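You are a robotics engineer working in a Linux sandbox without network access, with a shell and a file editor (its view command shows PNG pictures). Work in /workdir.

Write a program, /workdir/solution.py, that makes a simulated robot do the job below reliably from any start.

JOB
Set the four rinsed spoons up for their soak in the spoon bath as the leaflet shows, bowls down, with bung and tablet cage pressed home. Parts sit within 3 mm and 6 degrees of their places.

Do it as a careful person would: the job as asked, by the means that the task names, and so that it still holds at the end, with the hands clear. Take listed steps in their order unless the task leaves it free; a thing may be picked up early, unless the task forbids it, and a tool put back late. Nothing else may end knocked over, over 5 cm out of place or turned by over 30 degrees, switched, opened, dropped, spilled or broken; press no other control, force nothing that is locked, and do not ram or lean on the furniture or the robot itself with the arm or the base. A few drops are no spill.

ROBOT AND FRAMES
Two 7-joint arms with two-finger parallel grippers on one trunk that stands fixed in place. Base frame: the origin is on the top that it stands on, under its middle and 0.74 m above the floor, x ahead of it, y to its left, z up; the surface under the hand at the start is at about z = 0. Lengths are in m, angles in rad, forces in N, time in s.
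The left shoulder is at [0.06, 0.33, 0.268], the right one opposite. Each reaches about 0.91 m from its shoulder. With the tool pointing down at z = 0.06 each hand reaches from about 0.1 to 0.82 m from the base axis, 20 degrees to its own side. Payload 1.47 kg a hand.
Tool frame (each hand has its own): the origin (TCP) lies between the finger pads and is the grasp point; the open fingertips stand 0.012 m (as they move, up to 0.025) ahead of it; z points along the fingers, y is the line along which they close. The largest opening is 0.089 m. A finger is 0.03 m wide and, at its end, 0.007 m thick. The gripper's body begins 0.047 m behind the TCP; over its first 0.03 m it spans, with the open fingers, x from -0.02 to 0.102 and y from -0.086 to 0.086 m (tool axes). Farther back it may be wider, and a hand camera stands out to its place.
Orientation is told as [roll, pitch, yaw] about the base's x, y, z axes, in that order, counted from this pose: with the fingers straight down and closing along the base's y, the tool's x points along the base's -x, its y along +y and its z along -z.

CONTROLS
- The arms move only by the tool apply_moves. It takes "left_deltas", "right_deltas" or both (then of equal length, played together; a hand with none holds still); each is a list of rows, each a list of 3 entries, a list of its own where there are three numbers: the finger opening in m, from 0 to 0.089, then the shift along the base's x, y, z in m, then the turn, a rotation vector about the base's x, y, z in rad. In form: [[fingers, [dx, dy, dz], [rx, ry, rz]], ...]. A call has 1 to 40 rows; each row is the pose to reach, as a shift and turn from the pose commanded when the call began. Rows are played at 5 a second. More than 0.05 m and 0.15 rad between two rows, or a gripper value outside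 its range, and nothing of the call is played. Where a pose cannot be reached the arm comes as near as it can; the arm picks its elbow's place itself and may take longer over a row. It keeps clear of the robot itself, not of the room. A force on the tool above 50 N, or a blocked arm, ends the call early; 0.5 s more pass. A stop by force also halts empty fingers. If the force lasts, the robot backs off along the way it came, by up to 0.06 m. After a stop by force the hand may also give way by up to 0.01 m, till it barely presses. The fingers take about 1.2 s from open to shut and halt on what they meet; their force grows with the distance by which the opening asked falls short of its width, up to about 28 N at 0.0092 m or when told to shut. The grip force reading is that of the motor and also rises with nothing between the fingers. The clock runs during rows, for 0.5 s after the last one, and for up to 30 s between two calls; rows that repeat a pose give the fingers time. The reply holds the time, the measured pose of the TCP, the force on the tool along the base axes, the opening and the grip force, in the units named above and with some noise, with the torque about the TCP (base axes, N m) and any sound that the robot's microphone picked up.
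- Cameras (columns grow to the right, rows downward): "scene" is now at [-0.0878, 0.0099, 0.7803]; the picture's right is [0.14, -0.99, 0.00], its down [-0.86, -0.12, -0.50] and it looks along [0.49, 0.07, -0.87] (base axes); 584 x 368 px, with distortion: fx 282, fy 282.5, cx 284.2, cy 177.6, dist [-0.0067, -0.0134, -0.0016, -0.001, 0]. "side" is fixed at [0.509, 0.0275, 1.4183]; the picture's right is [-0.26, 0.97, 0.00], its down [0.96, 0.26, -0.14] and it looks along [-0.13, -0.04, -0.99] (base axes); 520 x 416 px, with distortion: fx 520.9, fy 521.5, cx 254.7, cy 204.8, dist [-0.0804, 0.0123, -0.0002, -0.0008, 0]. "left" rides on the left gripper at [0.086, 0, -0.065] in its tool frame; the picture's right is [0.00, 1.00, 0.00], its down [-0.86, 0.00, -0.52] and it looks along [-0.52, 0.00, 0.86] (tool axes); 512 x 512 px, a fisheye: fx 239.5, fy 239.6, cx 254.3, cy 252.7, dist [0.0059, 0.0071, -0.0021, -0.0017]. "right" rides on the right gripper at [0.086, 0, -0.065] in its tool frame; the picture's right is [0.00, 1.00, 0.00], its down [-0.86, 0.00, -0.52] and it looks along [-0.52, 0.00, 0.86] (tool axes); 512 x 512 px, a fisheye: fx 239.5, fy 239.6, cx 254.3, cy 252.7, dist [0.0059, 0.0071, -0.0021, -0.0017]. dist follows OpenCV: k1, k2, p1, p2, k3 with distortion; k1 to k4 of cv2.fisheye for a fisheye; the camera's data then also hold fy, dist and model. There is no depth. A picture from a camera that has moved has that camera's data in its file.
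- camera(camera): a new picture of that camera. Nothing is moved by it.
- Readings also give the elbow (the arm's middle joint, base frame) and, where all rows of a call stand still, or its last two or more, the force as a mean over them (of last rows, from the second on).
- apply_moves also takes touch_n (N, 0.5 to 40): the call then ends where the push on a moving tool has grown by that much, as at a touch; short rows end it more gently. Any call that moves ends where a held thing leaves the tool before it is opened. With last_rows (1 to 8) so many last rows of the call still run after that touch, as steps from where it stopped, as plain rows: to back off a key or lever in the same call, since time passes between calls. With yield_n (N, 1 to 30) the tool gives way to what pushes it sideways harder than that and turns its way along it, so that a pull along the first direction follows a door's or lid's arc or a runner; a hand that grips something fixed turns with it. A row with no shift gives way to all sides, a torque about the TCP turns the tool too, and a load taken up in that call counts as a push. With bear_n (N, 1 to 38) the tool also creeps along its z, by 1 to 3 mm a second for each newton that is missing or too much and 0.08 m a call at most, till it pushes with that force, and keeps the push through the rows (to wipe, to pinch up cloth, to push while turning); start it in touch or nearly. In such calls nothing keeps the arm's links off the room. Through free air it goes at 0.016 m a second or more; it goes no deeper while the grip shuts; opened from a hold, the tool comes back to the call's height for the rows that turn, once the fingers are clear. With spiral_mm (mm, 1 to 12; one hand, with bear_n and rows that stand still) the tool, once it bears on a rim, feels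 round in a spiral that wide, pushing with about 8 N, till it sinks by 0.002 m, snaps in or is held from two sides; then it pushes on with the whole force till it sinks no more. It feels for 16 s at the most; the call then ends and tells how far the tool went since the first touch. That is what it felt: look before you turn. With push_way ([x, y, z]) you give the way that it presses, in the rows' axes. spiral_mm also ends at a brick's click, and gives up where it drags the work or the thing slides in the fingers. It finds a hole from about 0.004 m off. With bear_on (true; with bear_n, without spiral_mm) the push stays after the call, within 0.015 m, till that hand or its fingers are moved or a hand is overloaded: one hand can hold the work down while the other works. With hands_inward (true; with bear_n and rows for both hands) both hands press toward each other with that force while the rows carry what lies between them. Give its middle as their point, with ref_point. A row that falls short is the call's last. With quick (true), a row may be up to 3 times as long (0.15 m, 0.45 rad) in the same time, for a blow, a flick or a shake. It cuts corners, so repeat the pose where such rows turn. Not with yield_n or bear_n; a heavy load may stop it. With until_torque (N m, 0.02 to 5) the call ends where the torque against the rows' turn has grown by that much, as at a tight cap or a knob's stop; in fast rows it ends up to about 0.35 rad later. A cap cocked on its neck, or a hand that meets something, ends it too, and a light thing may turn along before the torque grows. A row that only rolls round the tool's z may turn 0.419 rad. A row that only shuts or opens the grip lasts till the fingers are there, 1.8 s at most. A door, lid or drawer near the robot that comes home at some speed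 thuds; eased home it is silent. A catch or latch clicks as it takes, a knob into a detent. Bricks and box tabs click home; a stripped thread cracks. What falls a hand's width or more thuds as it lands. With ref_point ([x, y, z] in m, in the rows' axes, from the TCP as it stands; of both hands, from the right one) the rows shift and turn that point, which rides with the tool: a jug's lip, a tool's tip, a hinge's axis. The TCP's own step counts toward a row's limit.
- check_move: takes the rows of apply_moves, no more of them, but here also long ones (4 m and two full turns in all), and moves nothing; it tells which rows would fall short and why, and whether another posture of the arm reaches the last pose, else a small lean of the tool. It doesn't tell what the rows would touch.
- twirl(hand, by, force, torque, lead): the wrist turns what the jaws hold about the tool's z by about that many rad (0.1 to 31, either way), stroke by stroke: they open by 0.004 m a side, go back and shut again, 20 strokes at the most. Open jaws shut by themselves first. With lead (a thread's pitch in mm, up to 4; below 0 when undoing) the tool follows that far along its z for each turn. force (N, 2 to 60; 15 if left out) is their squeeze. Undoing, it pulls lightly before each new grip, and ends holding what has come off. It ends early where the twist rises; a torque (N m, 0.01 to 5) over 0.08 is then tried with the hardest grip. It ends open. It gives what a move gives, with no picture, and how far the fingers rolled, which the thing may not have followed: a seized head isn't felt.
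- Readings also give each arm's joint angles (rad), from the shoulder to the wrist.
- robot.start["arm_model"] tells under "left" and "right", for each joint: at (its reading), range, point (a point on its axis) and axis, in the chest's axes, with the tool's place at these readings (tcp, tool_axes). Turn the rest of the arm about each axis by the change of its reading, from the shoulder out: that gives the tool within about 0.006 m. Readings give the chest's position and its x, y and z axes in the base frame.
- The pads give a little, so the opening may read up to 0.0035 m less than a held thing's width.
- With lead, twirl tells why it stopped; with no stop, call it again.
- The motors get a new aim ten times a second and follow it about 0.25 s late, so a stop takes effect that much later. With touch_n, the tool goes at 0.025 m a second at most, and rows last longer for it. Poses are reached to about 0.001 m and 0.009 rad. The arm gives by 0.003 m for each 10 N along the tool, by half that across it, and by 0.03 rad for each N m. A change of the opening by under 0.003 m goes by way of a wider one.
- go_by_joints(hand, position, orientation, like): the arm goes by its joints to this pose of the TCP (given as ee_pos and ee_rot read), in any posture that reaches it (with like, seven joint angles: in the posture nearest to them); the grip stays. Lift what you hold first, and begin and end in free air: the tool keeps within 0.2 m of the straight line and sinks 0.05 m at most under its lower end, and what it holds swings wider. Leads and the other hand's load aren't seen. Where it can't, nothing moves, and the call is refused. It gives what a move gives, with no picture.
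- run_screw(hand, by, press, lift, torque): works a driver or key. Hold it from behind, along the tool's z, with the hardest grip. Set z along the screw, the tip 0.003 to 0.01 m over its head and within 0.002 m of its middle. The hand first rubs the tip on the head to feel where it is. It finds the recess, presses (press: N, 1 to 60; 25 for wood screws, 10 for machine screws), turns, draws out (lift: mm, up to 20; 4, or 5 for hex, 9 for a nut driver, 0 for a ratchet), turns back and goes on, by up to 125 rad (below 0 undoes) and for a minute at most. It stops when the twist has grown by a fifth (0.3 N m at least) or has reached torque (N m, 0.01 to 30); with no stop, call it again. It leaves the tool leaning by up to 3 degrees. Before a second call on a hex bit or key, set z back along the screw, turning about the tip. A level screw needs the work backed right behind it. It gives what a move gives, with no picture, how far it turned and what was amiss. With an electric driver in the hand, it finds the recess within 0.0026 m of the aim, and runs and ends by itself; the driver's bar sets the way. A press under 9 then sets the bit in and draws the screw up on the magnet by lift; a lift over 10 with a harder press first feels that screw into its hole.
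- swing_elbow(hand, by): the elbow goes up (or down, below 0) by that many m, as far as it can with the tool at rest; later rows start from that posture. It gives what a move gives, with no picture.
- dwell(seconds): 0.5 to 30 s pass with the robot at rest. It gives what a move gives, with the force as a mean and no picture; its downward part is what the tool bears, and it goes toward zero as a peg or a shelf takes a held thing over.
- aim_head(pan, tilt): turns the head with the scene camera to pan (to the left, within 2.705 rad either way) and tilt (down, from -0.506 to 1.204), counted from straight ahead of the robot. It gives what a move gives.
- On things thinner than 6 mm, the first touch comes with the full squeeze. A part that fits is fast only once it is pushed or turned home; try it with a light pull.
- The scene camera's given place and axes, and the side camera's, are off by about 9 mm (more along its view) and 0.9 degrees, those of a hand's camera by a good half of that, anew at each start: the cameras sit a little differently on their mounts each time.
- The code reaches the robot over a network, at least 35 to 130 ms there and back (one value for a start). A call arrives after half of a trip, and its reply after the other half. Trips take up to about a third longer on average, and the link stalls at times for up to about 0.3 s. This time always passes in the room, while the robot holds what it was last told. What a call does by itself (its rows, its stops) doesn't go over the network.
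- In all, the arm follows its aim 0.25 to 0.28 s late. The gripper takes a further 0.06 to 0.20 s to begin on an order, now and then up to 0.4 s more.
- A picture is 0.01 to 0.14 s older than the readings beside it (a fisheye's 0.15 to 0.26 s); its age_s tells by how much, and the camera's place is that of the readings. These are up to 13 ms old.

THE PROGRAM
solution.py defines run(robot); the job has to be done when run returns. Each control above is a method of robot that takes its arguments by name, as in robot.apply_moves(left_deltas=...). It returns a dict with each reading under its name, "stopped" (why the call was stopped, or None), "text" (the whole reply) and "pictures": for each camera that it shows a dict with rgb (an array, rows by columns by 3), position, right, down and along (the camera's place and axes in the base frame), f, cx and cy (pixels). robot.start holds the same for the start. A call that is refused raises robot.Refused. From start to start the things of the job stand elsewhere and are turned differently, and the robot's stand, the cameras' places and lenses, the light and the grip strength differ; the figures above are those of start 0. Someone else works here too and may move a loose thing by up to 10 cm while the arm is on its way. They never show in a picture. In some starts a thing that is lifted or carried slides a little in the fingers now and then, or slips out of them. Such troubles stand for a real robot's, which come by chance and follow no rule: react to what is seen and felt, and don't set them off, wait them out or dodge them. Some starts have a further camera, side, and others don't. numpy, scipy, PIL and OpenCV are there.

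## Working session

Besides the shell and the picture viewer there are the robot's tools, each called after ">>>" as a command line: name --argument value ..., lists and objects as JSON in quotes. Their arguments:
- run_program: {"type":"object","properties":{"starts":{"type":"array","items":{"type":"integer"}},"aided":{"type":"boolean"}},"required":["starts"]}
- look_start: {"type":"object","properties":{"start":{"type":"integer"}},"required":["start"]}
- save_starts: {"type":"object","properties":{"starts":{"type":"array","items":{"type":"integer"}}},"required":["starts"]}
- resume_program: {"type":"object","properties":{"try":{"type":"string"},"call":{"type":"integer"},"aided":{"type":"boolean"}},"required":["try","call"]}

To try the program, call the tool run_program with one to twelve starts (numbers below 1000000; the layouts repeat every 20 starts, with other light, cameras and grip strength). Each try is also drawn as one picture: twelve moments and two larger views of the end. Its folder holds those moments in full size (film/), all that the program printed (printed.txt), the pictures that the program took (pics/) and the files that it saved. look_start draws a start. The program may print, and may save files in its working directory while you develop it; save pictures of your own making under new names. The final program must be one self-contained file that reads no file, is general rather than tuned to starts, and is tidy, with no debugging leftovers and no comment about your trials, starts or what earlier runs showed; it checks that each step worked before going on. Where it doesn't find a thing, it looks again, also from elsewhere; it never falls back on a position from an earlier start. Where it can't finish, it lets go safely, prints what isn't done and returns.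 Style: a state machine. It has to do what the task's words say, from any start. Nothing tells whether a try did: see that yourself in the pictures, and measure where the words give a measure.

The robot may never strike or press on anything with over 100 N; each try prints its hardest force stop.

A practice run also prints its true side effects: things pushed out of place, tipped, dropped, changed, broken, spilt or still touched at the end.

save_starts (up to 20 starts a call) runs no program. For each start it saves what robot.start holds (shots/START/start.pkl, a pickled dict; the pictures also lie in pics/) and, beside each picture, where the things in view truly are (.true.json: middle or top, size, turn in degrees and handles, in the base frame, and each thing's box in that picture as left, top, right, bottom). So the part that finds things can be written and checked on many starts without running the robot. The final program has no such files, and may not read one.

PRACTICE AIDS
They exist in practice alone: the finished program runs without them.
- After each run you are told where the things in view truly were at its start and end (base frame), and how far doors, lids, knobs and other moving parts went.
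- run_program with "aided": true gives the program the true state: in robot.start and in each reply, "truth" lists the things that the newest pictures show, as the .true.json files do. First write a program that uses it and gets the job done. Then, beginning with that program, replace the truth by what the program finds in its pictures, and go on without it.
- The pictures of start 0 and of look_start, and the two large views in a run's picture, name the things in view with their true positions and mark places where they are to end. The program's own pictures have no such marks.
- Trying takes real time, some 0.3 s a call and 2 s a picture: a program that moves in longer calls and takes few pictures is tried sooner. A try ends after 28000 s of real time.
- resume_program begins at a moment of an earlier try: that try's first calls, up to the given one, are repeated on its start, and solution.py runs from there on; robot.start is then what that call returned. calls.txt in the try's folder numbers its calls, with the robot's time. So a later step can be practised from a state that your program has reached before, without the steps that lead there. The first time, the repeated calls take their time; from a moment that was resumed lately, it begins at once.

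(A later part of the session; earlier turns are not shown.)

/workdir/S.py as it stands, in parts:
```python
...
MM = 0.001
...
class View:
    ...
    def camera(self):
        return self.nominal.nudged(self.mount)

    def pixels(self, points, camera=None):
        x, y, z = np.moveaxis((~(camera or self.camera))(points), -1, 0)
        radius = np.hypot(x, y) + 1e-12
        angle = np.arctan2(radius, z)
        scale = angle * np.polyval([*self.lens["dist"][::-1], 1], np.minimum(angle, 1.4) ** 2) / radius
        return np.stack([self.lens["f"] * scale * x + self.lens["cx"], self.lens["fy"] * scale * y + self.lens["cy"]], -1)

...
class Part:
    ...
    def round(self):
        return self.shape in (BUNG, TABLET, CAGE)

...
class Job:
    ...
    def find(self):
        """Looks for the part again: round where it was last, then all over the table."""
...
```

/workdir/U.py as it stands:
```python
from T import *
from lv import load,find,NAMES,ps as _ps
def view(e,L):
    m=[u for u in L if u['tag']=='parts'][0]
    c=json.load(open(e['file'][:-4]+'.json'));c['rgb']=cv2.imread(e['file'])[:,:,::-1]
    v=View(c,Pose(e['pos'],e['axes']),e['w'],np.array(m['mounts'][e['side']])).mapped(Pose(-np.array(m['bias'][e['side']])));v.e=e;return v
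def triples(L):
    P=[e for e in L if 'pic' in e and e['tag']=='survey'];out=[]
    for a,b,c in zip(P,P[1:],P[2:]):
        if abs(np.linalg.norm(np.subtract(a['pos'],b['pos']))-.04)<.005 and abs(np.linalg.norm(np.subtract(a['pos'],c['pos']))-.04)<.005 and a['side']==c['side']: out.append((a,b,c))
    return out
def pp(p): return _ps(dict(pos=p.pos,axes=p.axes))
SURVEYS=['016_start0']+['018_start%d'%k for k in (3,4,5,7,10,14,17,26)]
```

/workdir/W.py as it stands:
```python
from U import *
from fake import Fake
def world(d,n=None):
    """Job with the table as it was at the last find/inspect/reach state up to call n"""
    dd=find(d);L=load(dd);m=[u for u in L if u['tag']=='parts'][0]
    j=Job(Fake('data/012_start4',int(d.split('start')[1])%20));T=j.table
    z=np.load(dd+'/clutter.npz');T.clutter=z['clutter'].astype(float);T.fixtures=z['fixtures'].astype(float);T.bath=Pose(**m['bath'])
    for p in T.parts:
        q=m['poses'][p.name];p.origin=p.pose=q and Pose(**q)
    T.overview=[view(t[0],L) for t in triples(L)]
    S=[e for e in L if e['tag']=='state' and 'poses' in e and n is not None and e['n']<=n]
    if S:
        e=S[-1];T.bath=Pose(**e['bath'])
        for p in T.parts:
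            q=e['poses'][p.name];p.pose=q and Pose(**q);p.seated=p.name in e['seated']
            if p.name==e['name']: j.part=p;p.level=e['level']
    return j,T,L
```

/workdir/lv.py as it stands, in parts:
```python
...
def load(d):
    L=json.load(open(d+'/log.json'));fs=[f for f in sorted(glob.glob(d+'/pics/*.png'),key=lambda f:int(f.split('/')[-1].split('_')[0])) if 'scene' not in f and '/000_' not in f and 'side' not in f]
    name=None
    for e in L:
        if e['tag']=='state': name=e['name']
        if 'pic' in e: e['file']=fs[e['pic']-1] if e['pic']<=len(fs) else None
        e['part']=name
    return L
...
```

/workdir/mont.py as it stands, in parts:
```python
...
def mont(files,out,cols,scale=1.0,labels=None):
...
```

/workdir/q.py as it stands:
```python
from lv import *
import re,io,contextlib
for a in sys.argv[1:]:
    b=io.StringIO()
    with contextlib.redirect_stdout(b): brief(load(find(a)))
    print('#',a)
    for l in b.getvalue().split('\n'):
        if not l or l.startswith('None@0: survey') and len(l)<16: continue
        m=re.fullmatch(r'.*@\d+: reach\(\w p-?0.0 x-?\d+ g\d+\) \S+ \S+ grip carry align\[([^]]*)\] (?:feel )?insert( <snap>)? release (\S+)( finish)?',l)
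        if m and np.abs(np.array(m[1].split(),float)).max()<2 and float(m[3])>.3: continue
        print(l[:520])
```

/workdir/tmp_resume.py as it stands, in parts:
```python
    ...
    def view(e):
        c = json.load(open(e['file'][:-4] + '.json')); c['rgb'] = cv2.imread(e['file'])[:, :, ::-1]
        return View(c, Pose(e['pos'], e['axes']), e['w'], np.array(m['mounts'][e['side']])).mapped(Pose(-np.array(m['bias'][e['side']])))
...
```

View /workdir/runs/030_start87/film.png

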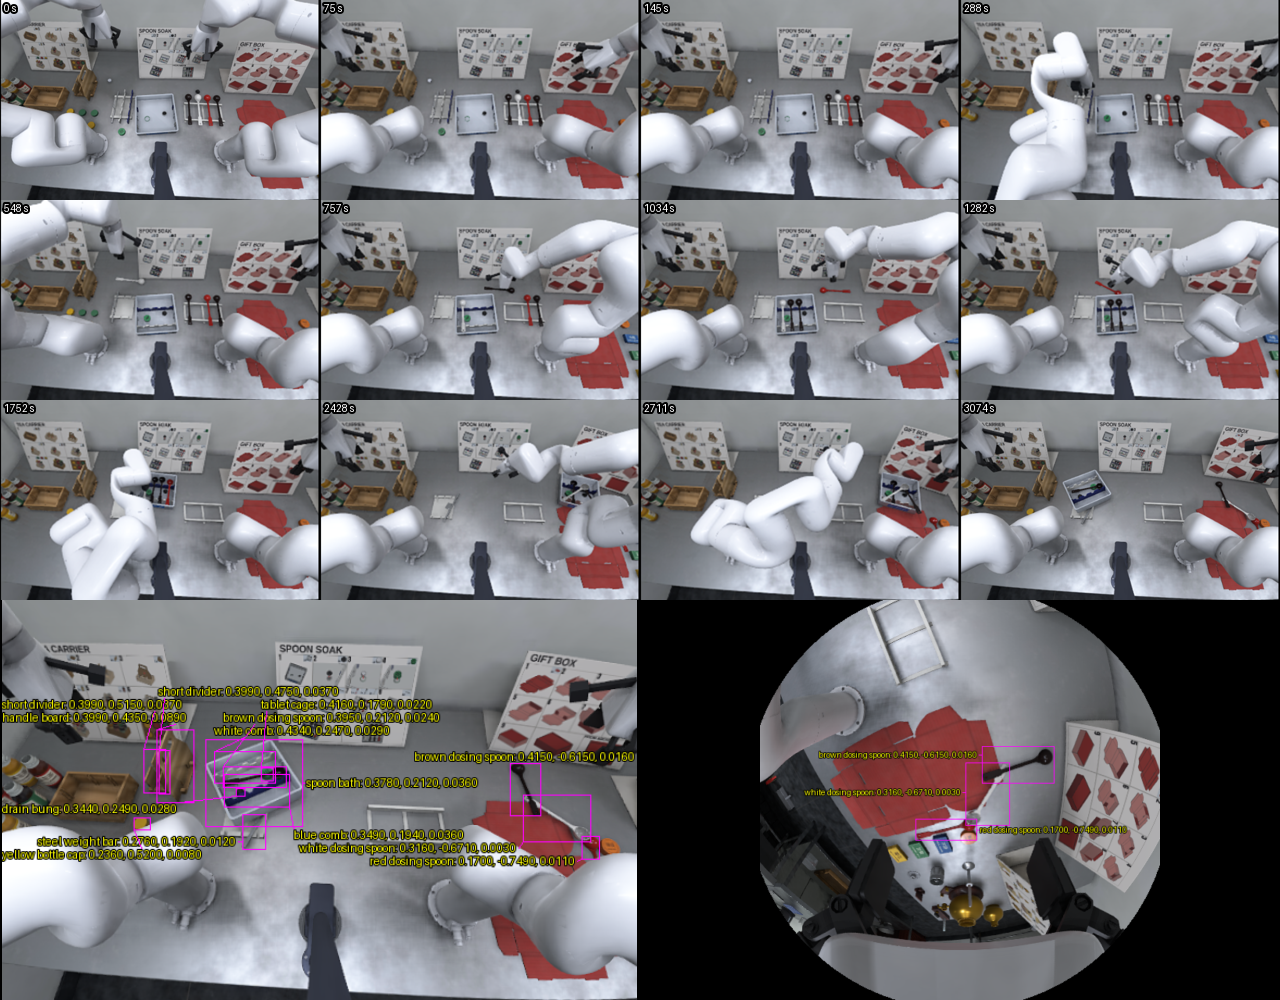

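```bash
cd /workdir; python3 lv.py 030_start87 1130 1310 | grep -vE "check|pic [0-9]+ [lr]$|go_by" | grep -E "==|plan|refine|sight|touch|stopped|bath|w[0-9]\.|w[12][0-9]\." | cut -c1-230 | head -70
```

```text
1130 apply l t1430 [281.5 270.1 124.1] [0.0, 0.0, 3.14] w8.0 [ 0.8 -0.6 -1.5]
1134 apply l t1435 [233.8  68.7 123.6] [-0.0, 0.0, 1.92] w0.0 [0.1 0.1 0.5] INJECTED drop
1134 == put_back weight bar 
1134 == dropped weight bar 
1134 == find weight bar [234.2  67.9  85. ] y-70.0 t0.2
1135 apply l t1437 [234.2  69.1 280.3] [0.0, 0.0, 1.92] w0.0 [0.5 0.3 0.1]
   sight weight bar | 0.49 [134.4  11.4  52.7] y-82.9 t179.4 | 0.45 [223.7 135.2  48.2] y-173.1 t79.2 | 0.43 [249.7  70.7  55.1] y118.8 t144.8
   sight weight bar | 0.41 [134.1  13.2  52.5] y-82.9 t179.5 | 0.38 [248.7  72.5  55.1] y118.7 t153.6 | 0.38 [224.8 136.4  49.1] y-173.0 t57.1
   sight weight bar | 1.33 [259.6 -71.5  52.7] y7.1 t178.5 | 0.76 [239.7  83.7  46. ] y-61.2 t4.6 | 0.66 [243.3 -73.6  52.6] y7.2 t178.6
   sight weight bar | 0.88 [259.6 -71.5  52.5] y7.0 t176.9 | 0.87 [240.3  83.8  46.9] y-61.3 t5.6 | 0.49 [243.6 -73.5  52.6] y6.9 t175.8
   bath True [238.4  31.9  -0.2] y-83.0 t0.0
1193 == choose weight bar [259.6 -71.5  52.5] y7.0 t176.9
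1193 == inspect weight bar 
   bath True [240.1  33.5  -0.2] y-82.9 t0.1
   refine white spoon [231.1 102.5  25.6] y6.9 t0.0 0.63
   refine first brown spoon [237.1  57.   24.5] y7.2 t0.1 0.53
   refine second brown spoon [242.3   9.7  24.4] y7.4 t0.1 0.59
   refine red spoon [247.7 -36.7  24.8] y7.2 t0.1 0.76
1209 == choose weight bar [259.6 -71.5  52.5] y7.0 t176.9
1209 == reach weight bar [259.6 -71.5  52.5] y7.0 t176.9
   plan left [323.1 -64.1  64.2] [ 63.9   0.9 -11.6] gap -52
   plan {'none': True}
1217 == choose weight bar [259.6 -71.5  52.5] y7.0 t176.9
1217 == reach weight bar [259.6 -71.5  52.5] y7.0 t176.9
   plan right [323.1 -64.1  64.2] [ 63.9   0.9 -11.6] gap -52
   plan {'none': True}
1225 apply r t1579 [406.9 -52.5 132.5] [-0.0, 0.9, 0.12] w25.6 [ 0.   0.3 -0.3]
   refine weight bar [259.9 -71.3  52.6] y7.0 t179.7 0.37
1228 apply r t1584 [361.5 -58.5  96.6] [-0.0, 0.9, 0.12] w25.6 [0.5 0.3 0. ] {'touch_n': 5}
   refine weight bar [259.7 -71.   52.6] y7.1 t177.6 0.29
1230 == grip weight bar [259.7 -71.   52.6] y7.1 t177.6
1231 apply r t1586 [357.5 -58.5  92.5] [-0.0, 0.9, 0.12] w25.6 [-0.2  0.3  0.6]
1232 apply r t1589 [323.2 -64.2  65.3] [-0.0, 0.9, 0.12] w25.6 [ 0.2  0.1 -1. ] {'touch_n': 4}
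1233 apply r t1590 [322.6 -63.3  64.2] [-0.0, 0.9, 0.12] w25.6 [-0.4  0.3 -0.5] {'touch_n': 4}
1234 apply r t1591 [322.4 -61.6  64.3] [-0.0, 0.9, 0.12] w2.9 [-0.7  2.7  0. ]
1235 apply r t1592 [322.4 -61.6  64.3] [-0.0, 0.9, 0.12] w2.9 [-1.5  2.3  0.7]
1235 == put_back weight bar 
1236 apply r t1593 [325.1 -61.4 134.4] [-0.02, 0.9, 0.11] w7.2 [-0.4  0.2 -4.8]
1236 == dropped weight bar 
1236 == find weight bar [262.2 -69.5 122.5] y7.1 t179.3
1237 apply r t1598 [440.5 -47.2 280.1] [0.0, 0.9, 0.13] w7.6 [ 1.2 -1.  -2.8]
1240 apply r t1604 [ 394.6 -199.4  326.4] [-0.01, 0.21, -2.22] w0.4 [-0.1 -1.2 -0.7]
   sight weight bar | 1.08 [458.5  24.2  52.4] y2.0 t171.9 | 0.71 [ 219.1 -245.6    9.6] y90.3 t94.3 | 0.64 [ 317.1 -210.    54.4] y-90.2 t175.6
   sight weight bar | 0.80 [455.3  24.2  51.9] y2.0 t172.4 | 0.65 [ 218.5 -246.7    7.3] y90.0 t93.2 | 0.56 [439.9  24.3  42.8] y2.0 t5.0
1275 == choose weight bar [455.3  24.2  51.9] y2.0 t172.4
1275 == inspect weight bar 
   bath False [240.1  33.5  -0.2] y-82.9 t0.1
1288 == choose weight bar [455.3  24.2  51.9] y2.0 t172.4
1288 == reach weight bar [455.3  24.2  51.9] y2.0 t172.4
   plan right [400.3  22.8  62.1] [-55.   -1.9 -10.1] gap 26
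1292 apply r t1682 [269.4 -29.1 170.6] [0.0, 0.45, -2.19] w26.5 [-0.8  0.2  0. ]
1293 apply r t1687 [400.3  22.5 174.1] [0.0, -0.0, 0.04] w25.9 [-0.4 -0.2 -0.1]
   refine weight bar [449.4  24.1  51.9] y2.0 t177.9 0.46
1296 apply r t1692 [393.8  21.7 115.7] [0.0, -0.0, 0.03] w25.9 [ 0.2 -0.7 -0.8] {'touch_n': 5}
   refine weight bar [448.3  24.5  51.3] y1.8 t177.2 0.44
1298 == grip weight bar [448.3  24.5  51.3] y1.8 t177.2
1299 apply r t1694 [393.4  23.  109.7] [0.0, -0.0, 0.03] w25.9 [-0.5  0.  -0.4]
1300 apply r t1697 [394.1  22.   64.7] [0.0, -0.0, 0.03] w25.9 [-0.3 -0.6 -0.8] {'touch_n': 4}
1301 apply r t1697 [393.8  22.9  63.6] [0.0, -0.0, 0.03] w25.9 [ 0.3 -0.1 -0.6] {'touch_n': 4}
1302 apply r t1699 [394.6  21.2  63.2] [-0.0, -0.0, 0.03] w8.9 [ 1.1 -3.9  0.1]
1303 apply r t1700 [394.6  21.2  63.2] [-0.0, -0.0, 0.03] w8.9 [ 0.8 -3.3  0.5]
1303 == offer weight bar 
1304 apply r t1701 [393.5  23.3 133.9] [0.0, -0.0, 0.03] w10.3 [-0.8  0.2 -3.6]
1305 apply r t1703 [394.6  24.4 282.9] [0.0, -0.01, 0.04] w0.1 [-0.2 -0.8  0.3] stopped in row 5 (right hand): thud
1305 == put_back weight bar 
1305 == dropped weight bar 
1305 == find weight bar [448.4  26.6 271.4] y2.0 t179.1
```

```bash
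cd /workdir; python3 q.py 030_start80 030_start97 030_start78 030_start79 030_start82 030_start93 | cut -c1-520; python3 lv.py 030_start80 | grep "^white spoon"| cut -c1-2500;  python3 lv.py 030_start85 | grep "^tablet@"| cut -c1-2500
```

```text
# 030_start80
bung@101: reach(r p0.0 x0 g15) 0.58 0.62 grip carry !122:INJECTED drop put_back dropped find q0.32/t114 q0.43/t113 q0.48/t120 q0.28/t180 q0.31/t25 q0.22/t119 q0.43/t126 q0.46/t127 refused256 q0.10/t117 q0.24/t62 refused287 q0.24/t81 q0.31/t146 inspect reach(r PINCH p-0.2 x2 g-0) 0.38 0.37 grip retreat inspect reach(l PINCH p-0.2 x2 g-0) 0.37 0.35 grip offer put_back refused362 find q1.24/t0 q1.34/t0 reach(l p0.0 x0 g23) 0.59 0.64 grip carry align[0.3 0.2 0.2] insert <snap> release 0.49
blue comb@524: reach(l p0.0 x0 g8) 0.66 0.65 grip carry align[ 2.   0.5 -0.4] feel insert release 0.58
white spoon@601: reach(r p0.0 x12 g6) 0.61 0.61 grip carry !624:INJECTED drop put_back dropped find q0.34/t53 q0.37/t0 q0.23/t7 q0.36/t9 q0.33/t8 q0.40/t52 q0.25/t73 q0.27/t73 q0.24/t66 refused771 q0.23/t64 q0.12/t84 refused802 q0.17/t68 q0.32/t95 inspect reach(r p-0.1 x6 g-8)(none) 0.29 0.37 grip retreat reach(r p0.1 x12 g-5)(none) 0.39 0.41 grip retreat reach(l PINCH p0.2 x-31 g-6)(none) 0.36 0.33 grip retreat reach(l PINCH p-0.2 x-31 g-6)(none) 0.37 0.36 grip retreat reach(r PINCH p-0.0 x-34 g-5)(none) 0.36 0.34
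first brown spoon@1023: reach(r p0.0 x12 g6) 0.12 withdraw retreat find q1.66/t4 q1.36/t0 reach(l p0.0 x-3 g6) 0.72 0.70 grip carry !1084:INJECTED drop put_back dropped find q1.44/t178 q1.33/t180 inspect 0.08 reach(r PINCH p-0.0 x75 g11) 0.54 0.46 grip offer take_over 0.53 0.54 carry align[ 0.2  0.6 -0.2] insert release 0.69
red spoon@1232: reach(r p0.0 x12 g6) 0.74 0.72 grip carry align[-0.2 -0.2 -0.7] insert release 0.77 inspect 0.09 0.68 0.70 0.79
weight bar@1279: reach(l p0.0 x0 g10) 0.44 0.50 grip carry align[ 2.2  0.1 -0.2] feel insert release 0.65 inspect 0.08 0.67 0.68 0.77 finish
# 030_start97
tablet@134: reach(r p0.0 x0 g5) 0.49 0.50 grip carry !162:INJECTED drop align dropped find q1.11/t0 q1.27/t0 inspect reach(r p0.0 x0 g19) 0.52 0.54 grip carry align[-0.4  0.4 -0. ] insert release 0.47
tablet cage@231: reach(l p0.0 x0 g10) 0.76 0.79 grip carry align[-2.  -0.4 -0.3] insert <snap> release 0.63
blue comb@266: reach(l p0.0 x0 g7) 0.68 0.68 grip carry !283:INJECTED drop put_back dropped find q2.39/t0 q2.30/t0 inspect reach(l p0.0 x0 g8) 0.67 0.69 grip carry align[ 1.3  1.2 -0.5] feel insert release 0.60
white comb@349: reach(l p0.0 x0 g12) 0.44 0.52 grip carry !369:INJECTED drop put_back dropped find q2.34/t99 q2.34/t98 inspect reach(l PINCH p-0.0 x-3 g5) 0.63 0.62 grip offer take_over 0.34 0.41 carry align[-0.1  0.7 -0.2] feel insert release 0.44
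red spoon@561: reach(r p0.0 x12 g6) 0.75 0.73 grip carry align[-0.3  0.5 -0.5] insert release 0.75 inspect 0.69 0.60 0.66 0.76
weight bar@605: reach(l p-0.2 x5 g4) 0.43 0.49 grip carry align[-0.4  1.  -0.3] feel insert release 0.54 inspect 0.66 0.57 0.59 0.76 finish
# 030_start78
tablet@134: reach(r p0.0 x0 g21) 0.57 0.57 grip carry !151:INJECTED drop put_back dropped find q0.88/t0 q0.95/t0 inspect reach(r p0.0 x0 g21) 0.66 0.58 grip carry align[-0.2  0.2 -0. ] insert release 0.58
white comb@292: reach(l p0.0 x0 g12) 0.50 0.53 grip carry !313:INJECTED drop put_back dropped find q1.70/t89 q1.72/t90 inspect reach(l PINCH p0.0 x101 g9) 0.55 0.55 grip offer take_over 0.53 0.52 carry align[1.1 0.1 0.1] feel insert release 0.60
white spoon@418: reach(r p0.0 x12 g6) 0.59 0.61 grip carry align[-11.8   0.6   0.1] insert missed carry align[9.2 0.2 0.1] insert release 0.63
first brown spoon@467: reach(r p0.0 x12 g6) 0.65 0.67 grip carry align[-2.2  0.7  0.5] insert release 0.70
second brown spoon@514: reach(r p0.0 x12 g6) 0.69 0.68 grip carry !546:stopped (right hand): the align dropped find q0.82/t35 q0.87/t34 inspect 0.75 0.72 reach(l p-0.0 x3 g2) 0.65 0.56 grip put_back find q2.13/t0 q1.97/t0 reach(r p0.0 x12 g19) 0.75 0.73 grip carry align[ 0.3  0.8 -0.3] insert release 0.71
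red spoon@696: reach(r p0.0 x12 g6) 0.75 0.73 grip carry align[-0.3  0.5 -0.4] insert release 0.74 inspect 0.74 0.71 0.71 0.80
weight bar@758: reach(l p0.0 x0 g4) 0.49 0.49 grip carry align[ 0.8 -0.1  0.1] feel insert release 0.56 inspect 0.71 0.68 0.66 0.77 finish
# 030_start79
tablet@133: reach(l p0.0 x0 g22) 0.50 0.59 grip carry !163:INJECTED drop put_back dropped find q0.34/t86 q0.26/t72 q0.29/t57 q0.72/t0 q0.68/t0 inspect reach(l p0.0 x0 g-2) 0.51 0.52 grip carry align[ 0.4 -0.3  0.1] insert release 0.48
tablet cage@263: reach(l p0.0 x0 g18) 0.74 0.78 grip carry !283:INJECTED drop put_back dropped find q0.46/t179 q0.42/t0 q0.93/t0 q0.90/t0 inspect 0.56 reach(l p0.0 x0 g4) 0.69 0.74 grip carry align[ 0.2 -0.5 -0. ] insert <snap> release 0.69
white spoon@471: reach(r p0.0 x12 g6) 0.57 0.58 grip carry !493:INJECTED drop put_back dropped find q1.28/t9 q1.21/t10 inspect reach(r p0.1 x12 g8) 0.54 0.53 grip put_back find q0.73/t0 q0.84/t0 reach(l p0.0 x12 g15) 0.64 0.65 grip carry align[ 0.5  0.6 -0.1] insert release 0.70
red spoon@711: reach(r p0.0 x12 g6) 0.75 0.75 grip carry align[ 0.4  0.7 -0.4] insert release 0.74 inspect 0.73 0.73 0.68 0.75
weight bar@770: reach(l p-0.2 x5 g8) 0.38 0.42 grip carry align[-2.  -0.8 -0.1] feel insert release 0.49 inspect 0.74 0.71 0.65 0.73 finish
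# 030_start82
bung@101: reach(r p0.0 x0 g11) 0.65 0.67 grip carry !127:INJECTED drop align dropped find q0.25/t177 q0.27/t0 q0.22/t178 q0.20/t119 q0.19/t81 q1.10/t175 q1.07/t175 inspect reach(r PINCH p0.0 x-2 g5) 0.52 0.51 grip offer take_over 0.28 0.28 carry align[-0.3  0.4 -0.1] insert <snap> release 0.40
tablet cage@331: reach(l p0.0 x0 g11) 0.80 0.84 grip carry !348:INJECTED drop put_back dropped find q1.06/t0 q1.15/t0 inspect 0.52 reach(l p0.0 x0 g15) 0.80 0.83 grip carry align[-0.4 -1.  -0.1] insert <snap> release 0.78
first brown spoon@570: reach(r p0.0 x12 g6) 0.69 0.68 grip carry !605:INJECTED drop put_back dropped find q1.51/t8 q1.38/t8 inspect 0.72 reach(l p0.1 x12 g5) 0.58 0.57 grip put_back find q2.48/t0 q2.31/t0
white spoon@703: reach(r p0.0 x12 g2) 0.63 0.63 grip put_back find q1.46/t0 q1.41/t0 reach(l p0.0 x12 g16) 0.63 0.63 grip carry align[ 0.4 -0.5  0.1] insert release 0.64
red spoon@873: reach(r p0.0 x12 g6) 0.74 0.71 grip carry align[-0.9  0.6  0.3] insert release 0.73 inspect 0.73 0.65 0.64 0.73
weight bar@933: reach(l p0.0 x0 g14) 0.48 0.49 grip carry align[1.6 0.  0. ] feel insert release 0.62 inspect 0.71 0.64 0.61 0.70 finish
# 030_start93
bung@101: reach(r p0.0 x0 g32) 0.63 0.66 grip carry !119:INJECTED drop put_back dropped find q1.14/t175 q1.08/t173 inspect reach(r PINCH p0.0 x1 g18) 0.56 0.59 grip offer take_over 0.30 0.32 carry align[-1.2 -0.5  5.7] insert <snap> missed put_back dropped find q0.53/t0 q0.59/t0 inspect reach(r p0.0 x0 g22) 0.46 0.48 grip carry <pop> align[-0.4  0.1  0. ] insert <snap> release 0.53
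tablet@276: reach(l p0.0 x0 g9) 0.63 0.58 grip carry !299:INJECTED drop put_back dropped find q1.17/t0 q1.29/t0 inspect reach(l p0.0 x0 g21) 0.57 0.50 grip carry align[ 0.3 -0.8  0.2] insert release 0.56
white comb@438: reach(l p0.0 x0 g12) 0.49 0.50 grip carry align[-0.4 -1.3 -0.2] feel insert missed carry align[-0.2 -0.3  4. ] feel insert release 0.55
second brown spoon@559: reach(r p0.0 x12 g6) 0.71 0.70 grip carry !575:INJECTED drop put_back dropped find refused587 q1.62/t0 q1.49/t1 inspect 0.70 0.68 reach(r p0.0 x12 g6) 0.70 0.67 grip put_back find q2.45/t0 q2.31/t0 reach(r p0.0 x12 g34) 0.79 0.80 grip carry !708:stopped in row 5 (right h put_back dropped find q2.24/t0 q2.08/t0 inspect 0.72 0.66 reach(r p0.0 x12 g27) 0.73 0.71 grip carry align[ 0.1 -0.4 -0. ] insert release 0.72
red spoon@782: reach(r p0.0 x12 g6) 0.76 0.74 grip carry align[-0.2 -0.4 -0. ] insert release 0.76 inspect 0.71 0.66 0.73 0.81
weight bar@825: reach(l p0.0 x0 g14) 0.59 0.52 grip carry align[-0.2 -0.8 -0.3] feel insert release 0.60 inspect 0.70 0.63 0.71 0.80 finish
white spoon@601: reach(r p0.0 x12 g6) 0.61 0.61 grip carry !624:INJECTED drop put_back dropped find q0.34/t53 q0.37/t0 q0.23/t7 q0.36/t9 q0.33/t8 q0.40/t52 q0.25/t73 q0.27/t73 q0.24/t66 refused771 q0.23/t64 q0.12/t84 refused802 q0.17/t68 q0.32/t95 inspect reach(r p-0.1 x6 g-8)(none) 0.29 0.37 grip retreat reach(r p0.1 x12 g-5)(none) 0.39 0.41 grip retreat reach(l PINCH p0.2 x-31 g-6)(none) 0.36 0.33 grip retreat reach(l PINCH p-0.2 x-31 g-6)(none) 0.37 0.36 grip retreat reach(r PINCH p-0.0 x-34 g-5)(none) 0.36 0.34 grip retreat reach(r PINCH p-0.2 x-31 g-6)(none) 0.39 0.37 grip retreat reach(r p0.1 x12 g-5)(none) 0.39 0.39 grip retreat reach(l PINCH p0.2 x-68 g-7)(none) 0.37 0.35 grip retreat reach(l PINCH p0.0 x69 g-6)(none) 0.39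 0.36 grip retreat reach(r PINCH p0.0 x69 g-6)(none) 0.39 0.34 grip retreat reach(l PINCH p-0.0 x69 g-6)(none) 0.35 0.26 grip retreat reach(l PINCH p-0.2 x-68 g-6)(none) 0.34 0.30 grip retreat GIVEUP
tablet@134: reach(l p0.0 x10 g5) 0.56 0.41 grip carry !155:INJECTED drop put_back dropped find q0.34/t54 q0.51/t91 q0.45/t91 q0.48/t85 q0.40/t91 q0.37/t89 q0.32/t90 q0.25/t64 refused292 q0.24/t88 q0.21/t97 q0.39/t61 q0.16/t96 refused357 q0.25/t89 q0.24/t86 inspect reach(l PINCH p-0.2 x0 g-12)(none) 0.46 0.41 grip retreat reach(none)(none) find q0.30/t86 q0.40/t91 q0.36/t90 q0.48/t85 q0.32/t90 q0.26/t91 q0.24/t99 refused515 q0.20/t87 q0.18/t97 q0.34/t60 refused564 q0.27/t93 q0.23/t87 reach(r PINCH p-0.6 x-0 g-12)(none) reach(l PINCH p-0.2 x-0 g-12)(none) 0.42 0.42 grip retreat reach(none)(none) find q0.23/t62 q0.49/t25 q0.29/t85 q0.48/t85 q0.28/t89 q0.28/t91 q0.24/t84 refused725 q0.23/t97 q0.25/t98 q0.36/t61 q0.17/t97 refused790 q0.34/t84 q0.25/t87 GIVEUP
```

```bash
cd /workdir; python3 lv.py 030_start80 620 900 | grep -E "==|plan|refine|sight|touch|stopped|bath" | cut -c1-200 | head -44; python3 lv.py 030_start85 150 440 | grep -E "==|plan|refine|sight|touch|stopped|bath" | cut -c1-200 | head -40; cat mont.py | head -30
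```

```text
624 == put_back white spoon 
624 == dropped white spoon 
624 == find white spoon [317.9 -60.7  84.2] y-8.1 t0.2
   sight white spoon | 0.34 [182.1  44.5  52. ] y77.4 t52.8 | 0.33 [170.7  66.6  29.8] y-100.7 t53.4 | 0.30 [180.1  23.9  56.8] y-104.5 t52.3
   sight white spoon | 0.37 [ 275.  -221.4   -0.7] y-89.0 t0.0 | 0.21 [320.9  -6.6  35.1] y-109.5 t64.0 | 0.19 [246.4  38.7  47.1] y68.2 t2.9
   sight white spoon | 0.23 [245.   40.   45.8] y67.6 t7.0 | 0.19 [235.4  33.2  18.4] y-92.2 t0.1 | 0.19 [325.5   1.1   3.5] y-97.6 t0.0
   sight white spoon | 0.36 [ 317.8 -111.6    8.8] y-1.8 t9.4 | 0.35 [256.4 -88.3  54.9] y-17.8 t73.2 | 0.35 [ 317.4 -112.6   14.3] y0.3 t0.0
   sight white spoon | 0.33 [ 316.9 -111.3   10.1] y-1.8 t7.5 | 0.27 [ 316.7 -112.9   17.4] y-0.9 t155.8 | 0.21 [ 317.1 -112.6   13.8] y0.5 t0.1
   sight white spoon | 0.40 [386.1  -4.4  42.2] y-109.5 t52.0 | 0.37 [384.7 -19.8  46. ] y-105.2 t53.0 | 0.34 [400.2  16.4  52.3] y72.4 t52.2
   sight white spoon | 0.25 [562.9 -48.3  21.9] y-93.4 t72.8 | 0.23 [562.4 -61.8  23.9] y85.7 t61.4 | 0.22 [386.5  -2.9  41.8] y-109.7 t52.2
   sight white spoon | 0.27 [191.4  60.   58.2] y74.5 t73.3 | 0.25 [224.8  44.7  39.8] y74.7 t65.6 | 0.23 [317.7  27.8  39.8] y79.1 t66.0
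   sight white spoon | 0.24 [563.8  31.1  20.7] y87.7 t66.3 | 0.22 [568.2 145.7  24. ] y87.2 t64.3 | 0.20 [320.9   9.8   2.6] y-92.7 t0.0
   sight white spoon | 0.23 [ 360.8 -288.1   27.4] y-89.0 t63.6 | 0.17 [ 369.4 -283.1   27.2] y-90.5 t73.3 | 0.16 [ 361.1 -262.2   28.3] y-89.2 t69.6
   sight white spoon | 0.12 [ 426.2 -572.7    6.3] y-89.8 t83.6 | 0.11 [ 426.2 -536.1    6.2] y90.0 t83.5 | 0.10 [ 426.2 -584.5    6. ] y-90.0 t83.0
   sight white spoon | 0.17 [386.4 237.7  15.6] y-90.0 t68.0 | 0.12 [356.  300.1  11.7] y163.9 t75.2 | 0.11 [322.1 313.8  20.9] y163.3 t83.9
   sight white spoon | 0.32 [367.2 311.5  16.7] y164.3 t95.4 | 0.25 [576.8 563.6   7.9] y-91.1 t78.1 | 0.24 [571.3 173.6  19.3] y91.7 t75.6
   bath True [284.2  22.5  -0.3] y-106.1 t0.1
830 == choose white spoon [ 316.9 -111.3   10.5] y-1.8 t7.5
830 == inspect white spoon 
830 == choose white spoon [ 316.9 -111.3   10.5] y-1.8 t7.5
830 == reach white spoon [ 316.9 -111.3   10.5] y-1.8 t7.5
   plan right [ 319.8 -112.3   35.7] [ 6.   0.  24.6] gap -8
   plan {'none': True}
   refine white spoon [ 317.2 -110.5   12.4] y-1.0 t27.0 0.29
841 apply r t1143 [ 318.  -143.8   79.6] [0.46, -0.07, -0.02] w15.2 [-0.9 -0.3 -0.2] {'touch_n': 5}
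   refine white spoon [ 317.5 -110.5   14.1] y-1.1 t48.1 0.37
843 == grip white spoon [ 317.5 -110.5   14.1] y-1.1 t48.1
845 apply r t1148 [ 321.  -153.7   53.8] [0.84, -0.06, -0.02] w14.8 [0.  0.2 1.6] {'touch_n': 4} stopped in row 5 (right hand):
845 == retreat white spoon 
846 == choose white spoon [ 317.5 -110.5   14.1] y-1.1 t48.1
846 == reach white spoon [ 317.5 -110.5   14.1] y-1.1 t48.1
   plan right [ 328.6 -129.    31.4] [12.5  0.  24.6] gap -5
   plan {'none': True}
   refine white spoon [ 317.7 -110.6   14. ] y-0.9 t48.9 0.39
862 apply r t1174 [ 326.1 -166.1   65.1] [-0.85, 0.07, 3.12] w15.2 [-0.8 -0.3  0. ] {'touch_n': 5}
   refine white spoon [ 317.7 -110.7   14.1] y-1.1 t49.0 0.41
864 == grip white spoon [ 317.7 -110.7   14.1] y-1.1 t49.0
866 apply r t1177 [ 327.3 -153.2   54.2] [-0.85, 0.07, 3.13] w14.7 [1.1 1.1 1. ] {'touch_n': 4} stopped in row 5 (right hand):
866 == retreat white spoon 
867 == choose white spoon [ 317.7 -110.7   14.1] y-1.1 t49.0
867 == reach white spoon [ 317.7 -110.7   14.1] y-1.1 t49.0
   plan left [ 286.1 -112.2   27.7] [-30.6  10.6  11.9] gap -6
   plan {'none': True}
   refine white spoon [ 317.3 -110.8   14.5] y-1.1 t49.6 0.36
150 == carry tablet 
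155 == put_back tablet 
155 == dropped tablet 
155 == find tablet [304.6 123.5  84.2] y-20.2 t0.2
   sight tablet | 0.34 [182.   96.4  14. ] y99.1 t53.5 | 0.25 [323.3 113.6   6.2] y0.0 t0.0 | 0.21 [322.5 112.4   7.4] y162.0 t33.0
   sight tablet | 0.51 [326.8 122.9  12.8] y-0.1 t90.9 | 0.29 [173.3 213.1   8.9] y178.4 t86.1 | 0.27 [173.5 246.1   7.7] y-84.9 t57.9
   sight tablet | 0.45 [326.1 122.7  11.9] y-1.2 t90.6 | 0.11 [182.4  96.8   3.9] y120.5 t37.8 | 0.11 [171.8 246.6   5.2] y-85.8 t56.5
   sight tablet | 0.48 [173.7 212.8   9.9] y178.6 t84.9 | 0.46 [326.2 122.4  11.5] y-0.6 t89.8 | 0.32 [182.   99.4  14.6] y121.8 t49.5
   sight tablet | 0.40 [326.2 122.5  11.3] y-0.4 t91.3 | 0.26 [174.4 212.6  10.8] y178.3 t84.3 | 0.17 [179.7  96.1  -0.6] y120.1 t25.4
   sight tablet | 0.37 [325.4 122.6  12.2] y0.4 t89.4 | 0.24 [530.7  61.6  33.5] y84.6 t84.6 | 0.24 [298.9 244.5  15.9] y81.1 t99.7
   sight tablet | 0.32 [325.9 122.7  11.8] y-0.1 t89.7 | 0.22 [326.  116.    5.4] y-0.1 t0.0 | 0.17 [302.4 244.7   8.3] y-93.9 t51.2
   sight tablet | 0.25 [253.5 -86.7   7.9] y-179.7 t63.5 | 0.22 [162.4 -92.1  27.3] y178.1 t81.6 | 0.21 [ 254.4 -117.3   14.5] y179.2 t81.5
   sight tablet | 0.24 [306.3 243.1   9.4] y-91.6 t87.6 | 0.20 [294.  243.4   7.5] y87.7 t89.5 | 0.18 [104.3 288.5   6.7] y-136.6 t56.9
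   sight tablet | 0.21 [ 532.8 -122.8   48.6] y-90.3 t97.3 | 0.20 [530.  -68.2  47.6] y-82.9 t91.4 | 0.11 [ 299.2 -131.4    0.5] y0.0 t0.0
   sight tablet | 0.39 [305.6 307.4  11.6] y-84.7 t60.5 | 0.23 [299.  337.2  10.4] y-2.7 t91.1 | 0.22 [308.1 308.1  33.7] y96.6 t102.8
   sight tablet | 0.16 [508.8 536.9  47. ] y-139.3 t96.2 | 0.15 [306.9 308.5  35.2] y95.0 t111.0 | 0.13 [305.5 307.   11.1] y-86.0 t60.6
   sight tablet | 0.25 [ 234.  -283.8   15.2] y179.8 t88.8 | 0.23 [ 252.5 -283.8   14.8] y179.3 t89.6 | 0.20 [ 254.5 -271.9   25.7] y0.7 t93.0
   sight tablet | 0.24 [ 378.2 -327.3    9.3] y1.5 t86.5 | 0.18 [ 335.4 -277.6    4. ] y-99.3 t28.7 | 0.16 [ 334.7 -199.4   16.9] y-157.1 t60.4
   bath True [200.2  50.4  -0.6] y-87.6 t0.0
382 == choose tablet [326.1 122.7  11.9] y-1.2 t90.6
382 == inspect tablet 
382 == choose tablet [326.1 122.7  11.9] y-1.2 t90.6
382 == reach tablet [326.1 122.7  11.9] y-1.2 t90.6
   plan left [326.  119.7  30. ] [ 0.  18.1  2.9] gap -12
   plan {'none': True}
   refine tablet [326.3 122.5  11.2] y0.1 t90.3 0.46
392 apply l t470 [326.9 109.2  76.3] [0.0, -0.2, 1.57] w30.1 [1.3 0.1 0. ] {'touch_n': 5}
   refine tablet [325.9 122.6  11.2] y0.4 t90.9 0.41
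394 == grip tablet [325.9 122.6  11.2] y0.4 t90.9
396 apply l t474 [327.2 111.8  69.2] [0.0, -0.2, 1.58] w30.1 [1.5 0.1 1.8] {'touch_n': 4} stopped in row 3 (left hand): 
396 == retreat tablet 
397 == choose tablet [325.9 122.6  11.2] y0.4 t90.9
397 == reach tablet [325.9 122.6  11.2] y0.4 t90.9
   plan {'none': True}
   plan {'none': True}
397 == find tablet [325.9 122.6  11.2] y0.4 t90.9
   sight tablet | 0.30 [487.7  -2.4  19.1] y-3.7 t86.3 | 0.29 [305.7 244.4  16.9] y-92.1 t79.6 | 0.19 [471.9 114.2  11.4] y77.0 t62.6
   sight tablet | 0.40 [327.7 122.7  12.1] y-0.9 t90.8 | 0.35 [307.  296.4  20.6] y-93.7 t90.8 | 0.33 [304.3 213.1   9.5] y-180.0 t85.8
import cv2,numpy as np,sys
def mont(files,out,cols,scale=1.0,labels=None):
    ims=[cv2.imread(f) if isinstance(f,str) else f for f in files]
    ims=[cv2.resize(i,None,fx=scale,fy=scale,interpolation=cv2.INTER_CUBIC if scale>1 else cv2.INTER_AREA) for i in ims]
    h=max(i.shape[0] for i in ims);w=max(i.shape[1] for i in ims)
    rows=(len(ims)+cols-1)//cols
    M=np.zeros((rows*h,cols*w,3),np.uint8)
    for k,i in enumerate(ims):
        r,c=divmod(k,cols);M[r*h:r*h+i.shape[0],c*w:c*w+i.shape[1]]=i
        if labels: cv2.putText(M,str(labels[k]),(c*w+4,r*h+18),0,0.6,(0,255,255),2)
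    cv2.imwrite(out,M)
def enh(i,p=99.7):
    i=cv2.imread(i) if isinstance(i,str) else i
    return (255*np.clip(i/np.percentile(i,p),0,1)**0.8).astype(np.uint8)
def grid(im,res,c0,sg=(1,-1),step=0.01,col=(0,0,255),lab=1):
    h,w=im.shape[:2];o=im.copy()
    for ax,n in ((0,w),(1,h)):
        lo,hi=sorted((c0[ax]-n/2*res,c0[ax]+n/2*res))
        for k in range(int(np.ceil(lo/step)),int(hi/step)+1):
            q=int(round(n/2+sg[ax]*(k*step-c0[ax])/res))
            cv2.line(o,(q,0) if ax==0 else (0,q),(q,h) if ax==0 else (w,q),col,1)
            if k%lab==0: cv2.putText(im,f'{k*step*1000:.0f}',(q+1,12) if ax==0 else (1,q-2),0,0.4,(0,255,255),1)
    return cv2.addWeighted(im,0.7,o,0.3,0)
```

```bash
cd /workdir; cat > t_look.py <<'EOF'
from W import *
def crops(run,a,b,centre,half=90,n=4):
    L=load(find(run));out=[]
    for e in L:
        if 'pic' in e and a<=e['n']<=b:
            v=view(e,L);px=v.pixels(np.array(centre)*MM).round().astype(int)
            if 40<px[0]<470 and 40<px[1]<400:
                im=cv2.copyMakeBorder(v.rgb[:,:,::-1],half,half,half,half,0)[px[1]:px[1]+2*half,px[0]:px[0]+2*half]
                out.append((np.linalg.norm(v.camera.pos-np.array(centre)*MM),cv2.resize(enh(im),(320,320),interpolation=cv2.INTER_CUBIC)))
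    out.sort(key=lambda o:o[0]);return [o[1] for o in out[:n]]
if __name__=='__main__':
    ims=crops('030_start80',660,720,[317,-111,12],130)+crops('030_start85',180,260,[326,118,12],60)
    mont(ims,'/workdir/pics/tight.png',4)
EOF
python3 t_look.py
```

```text
(no output)
```

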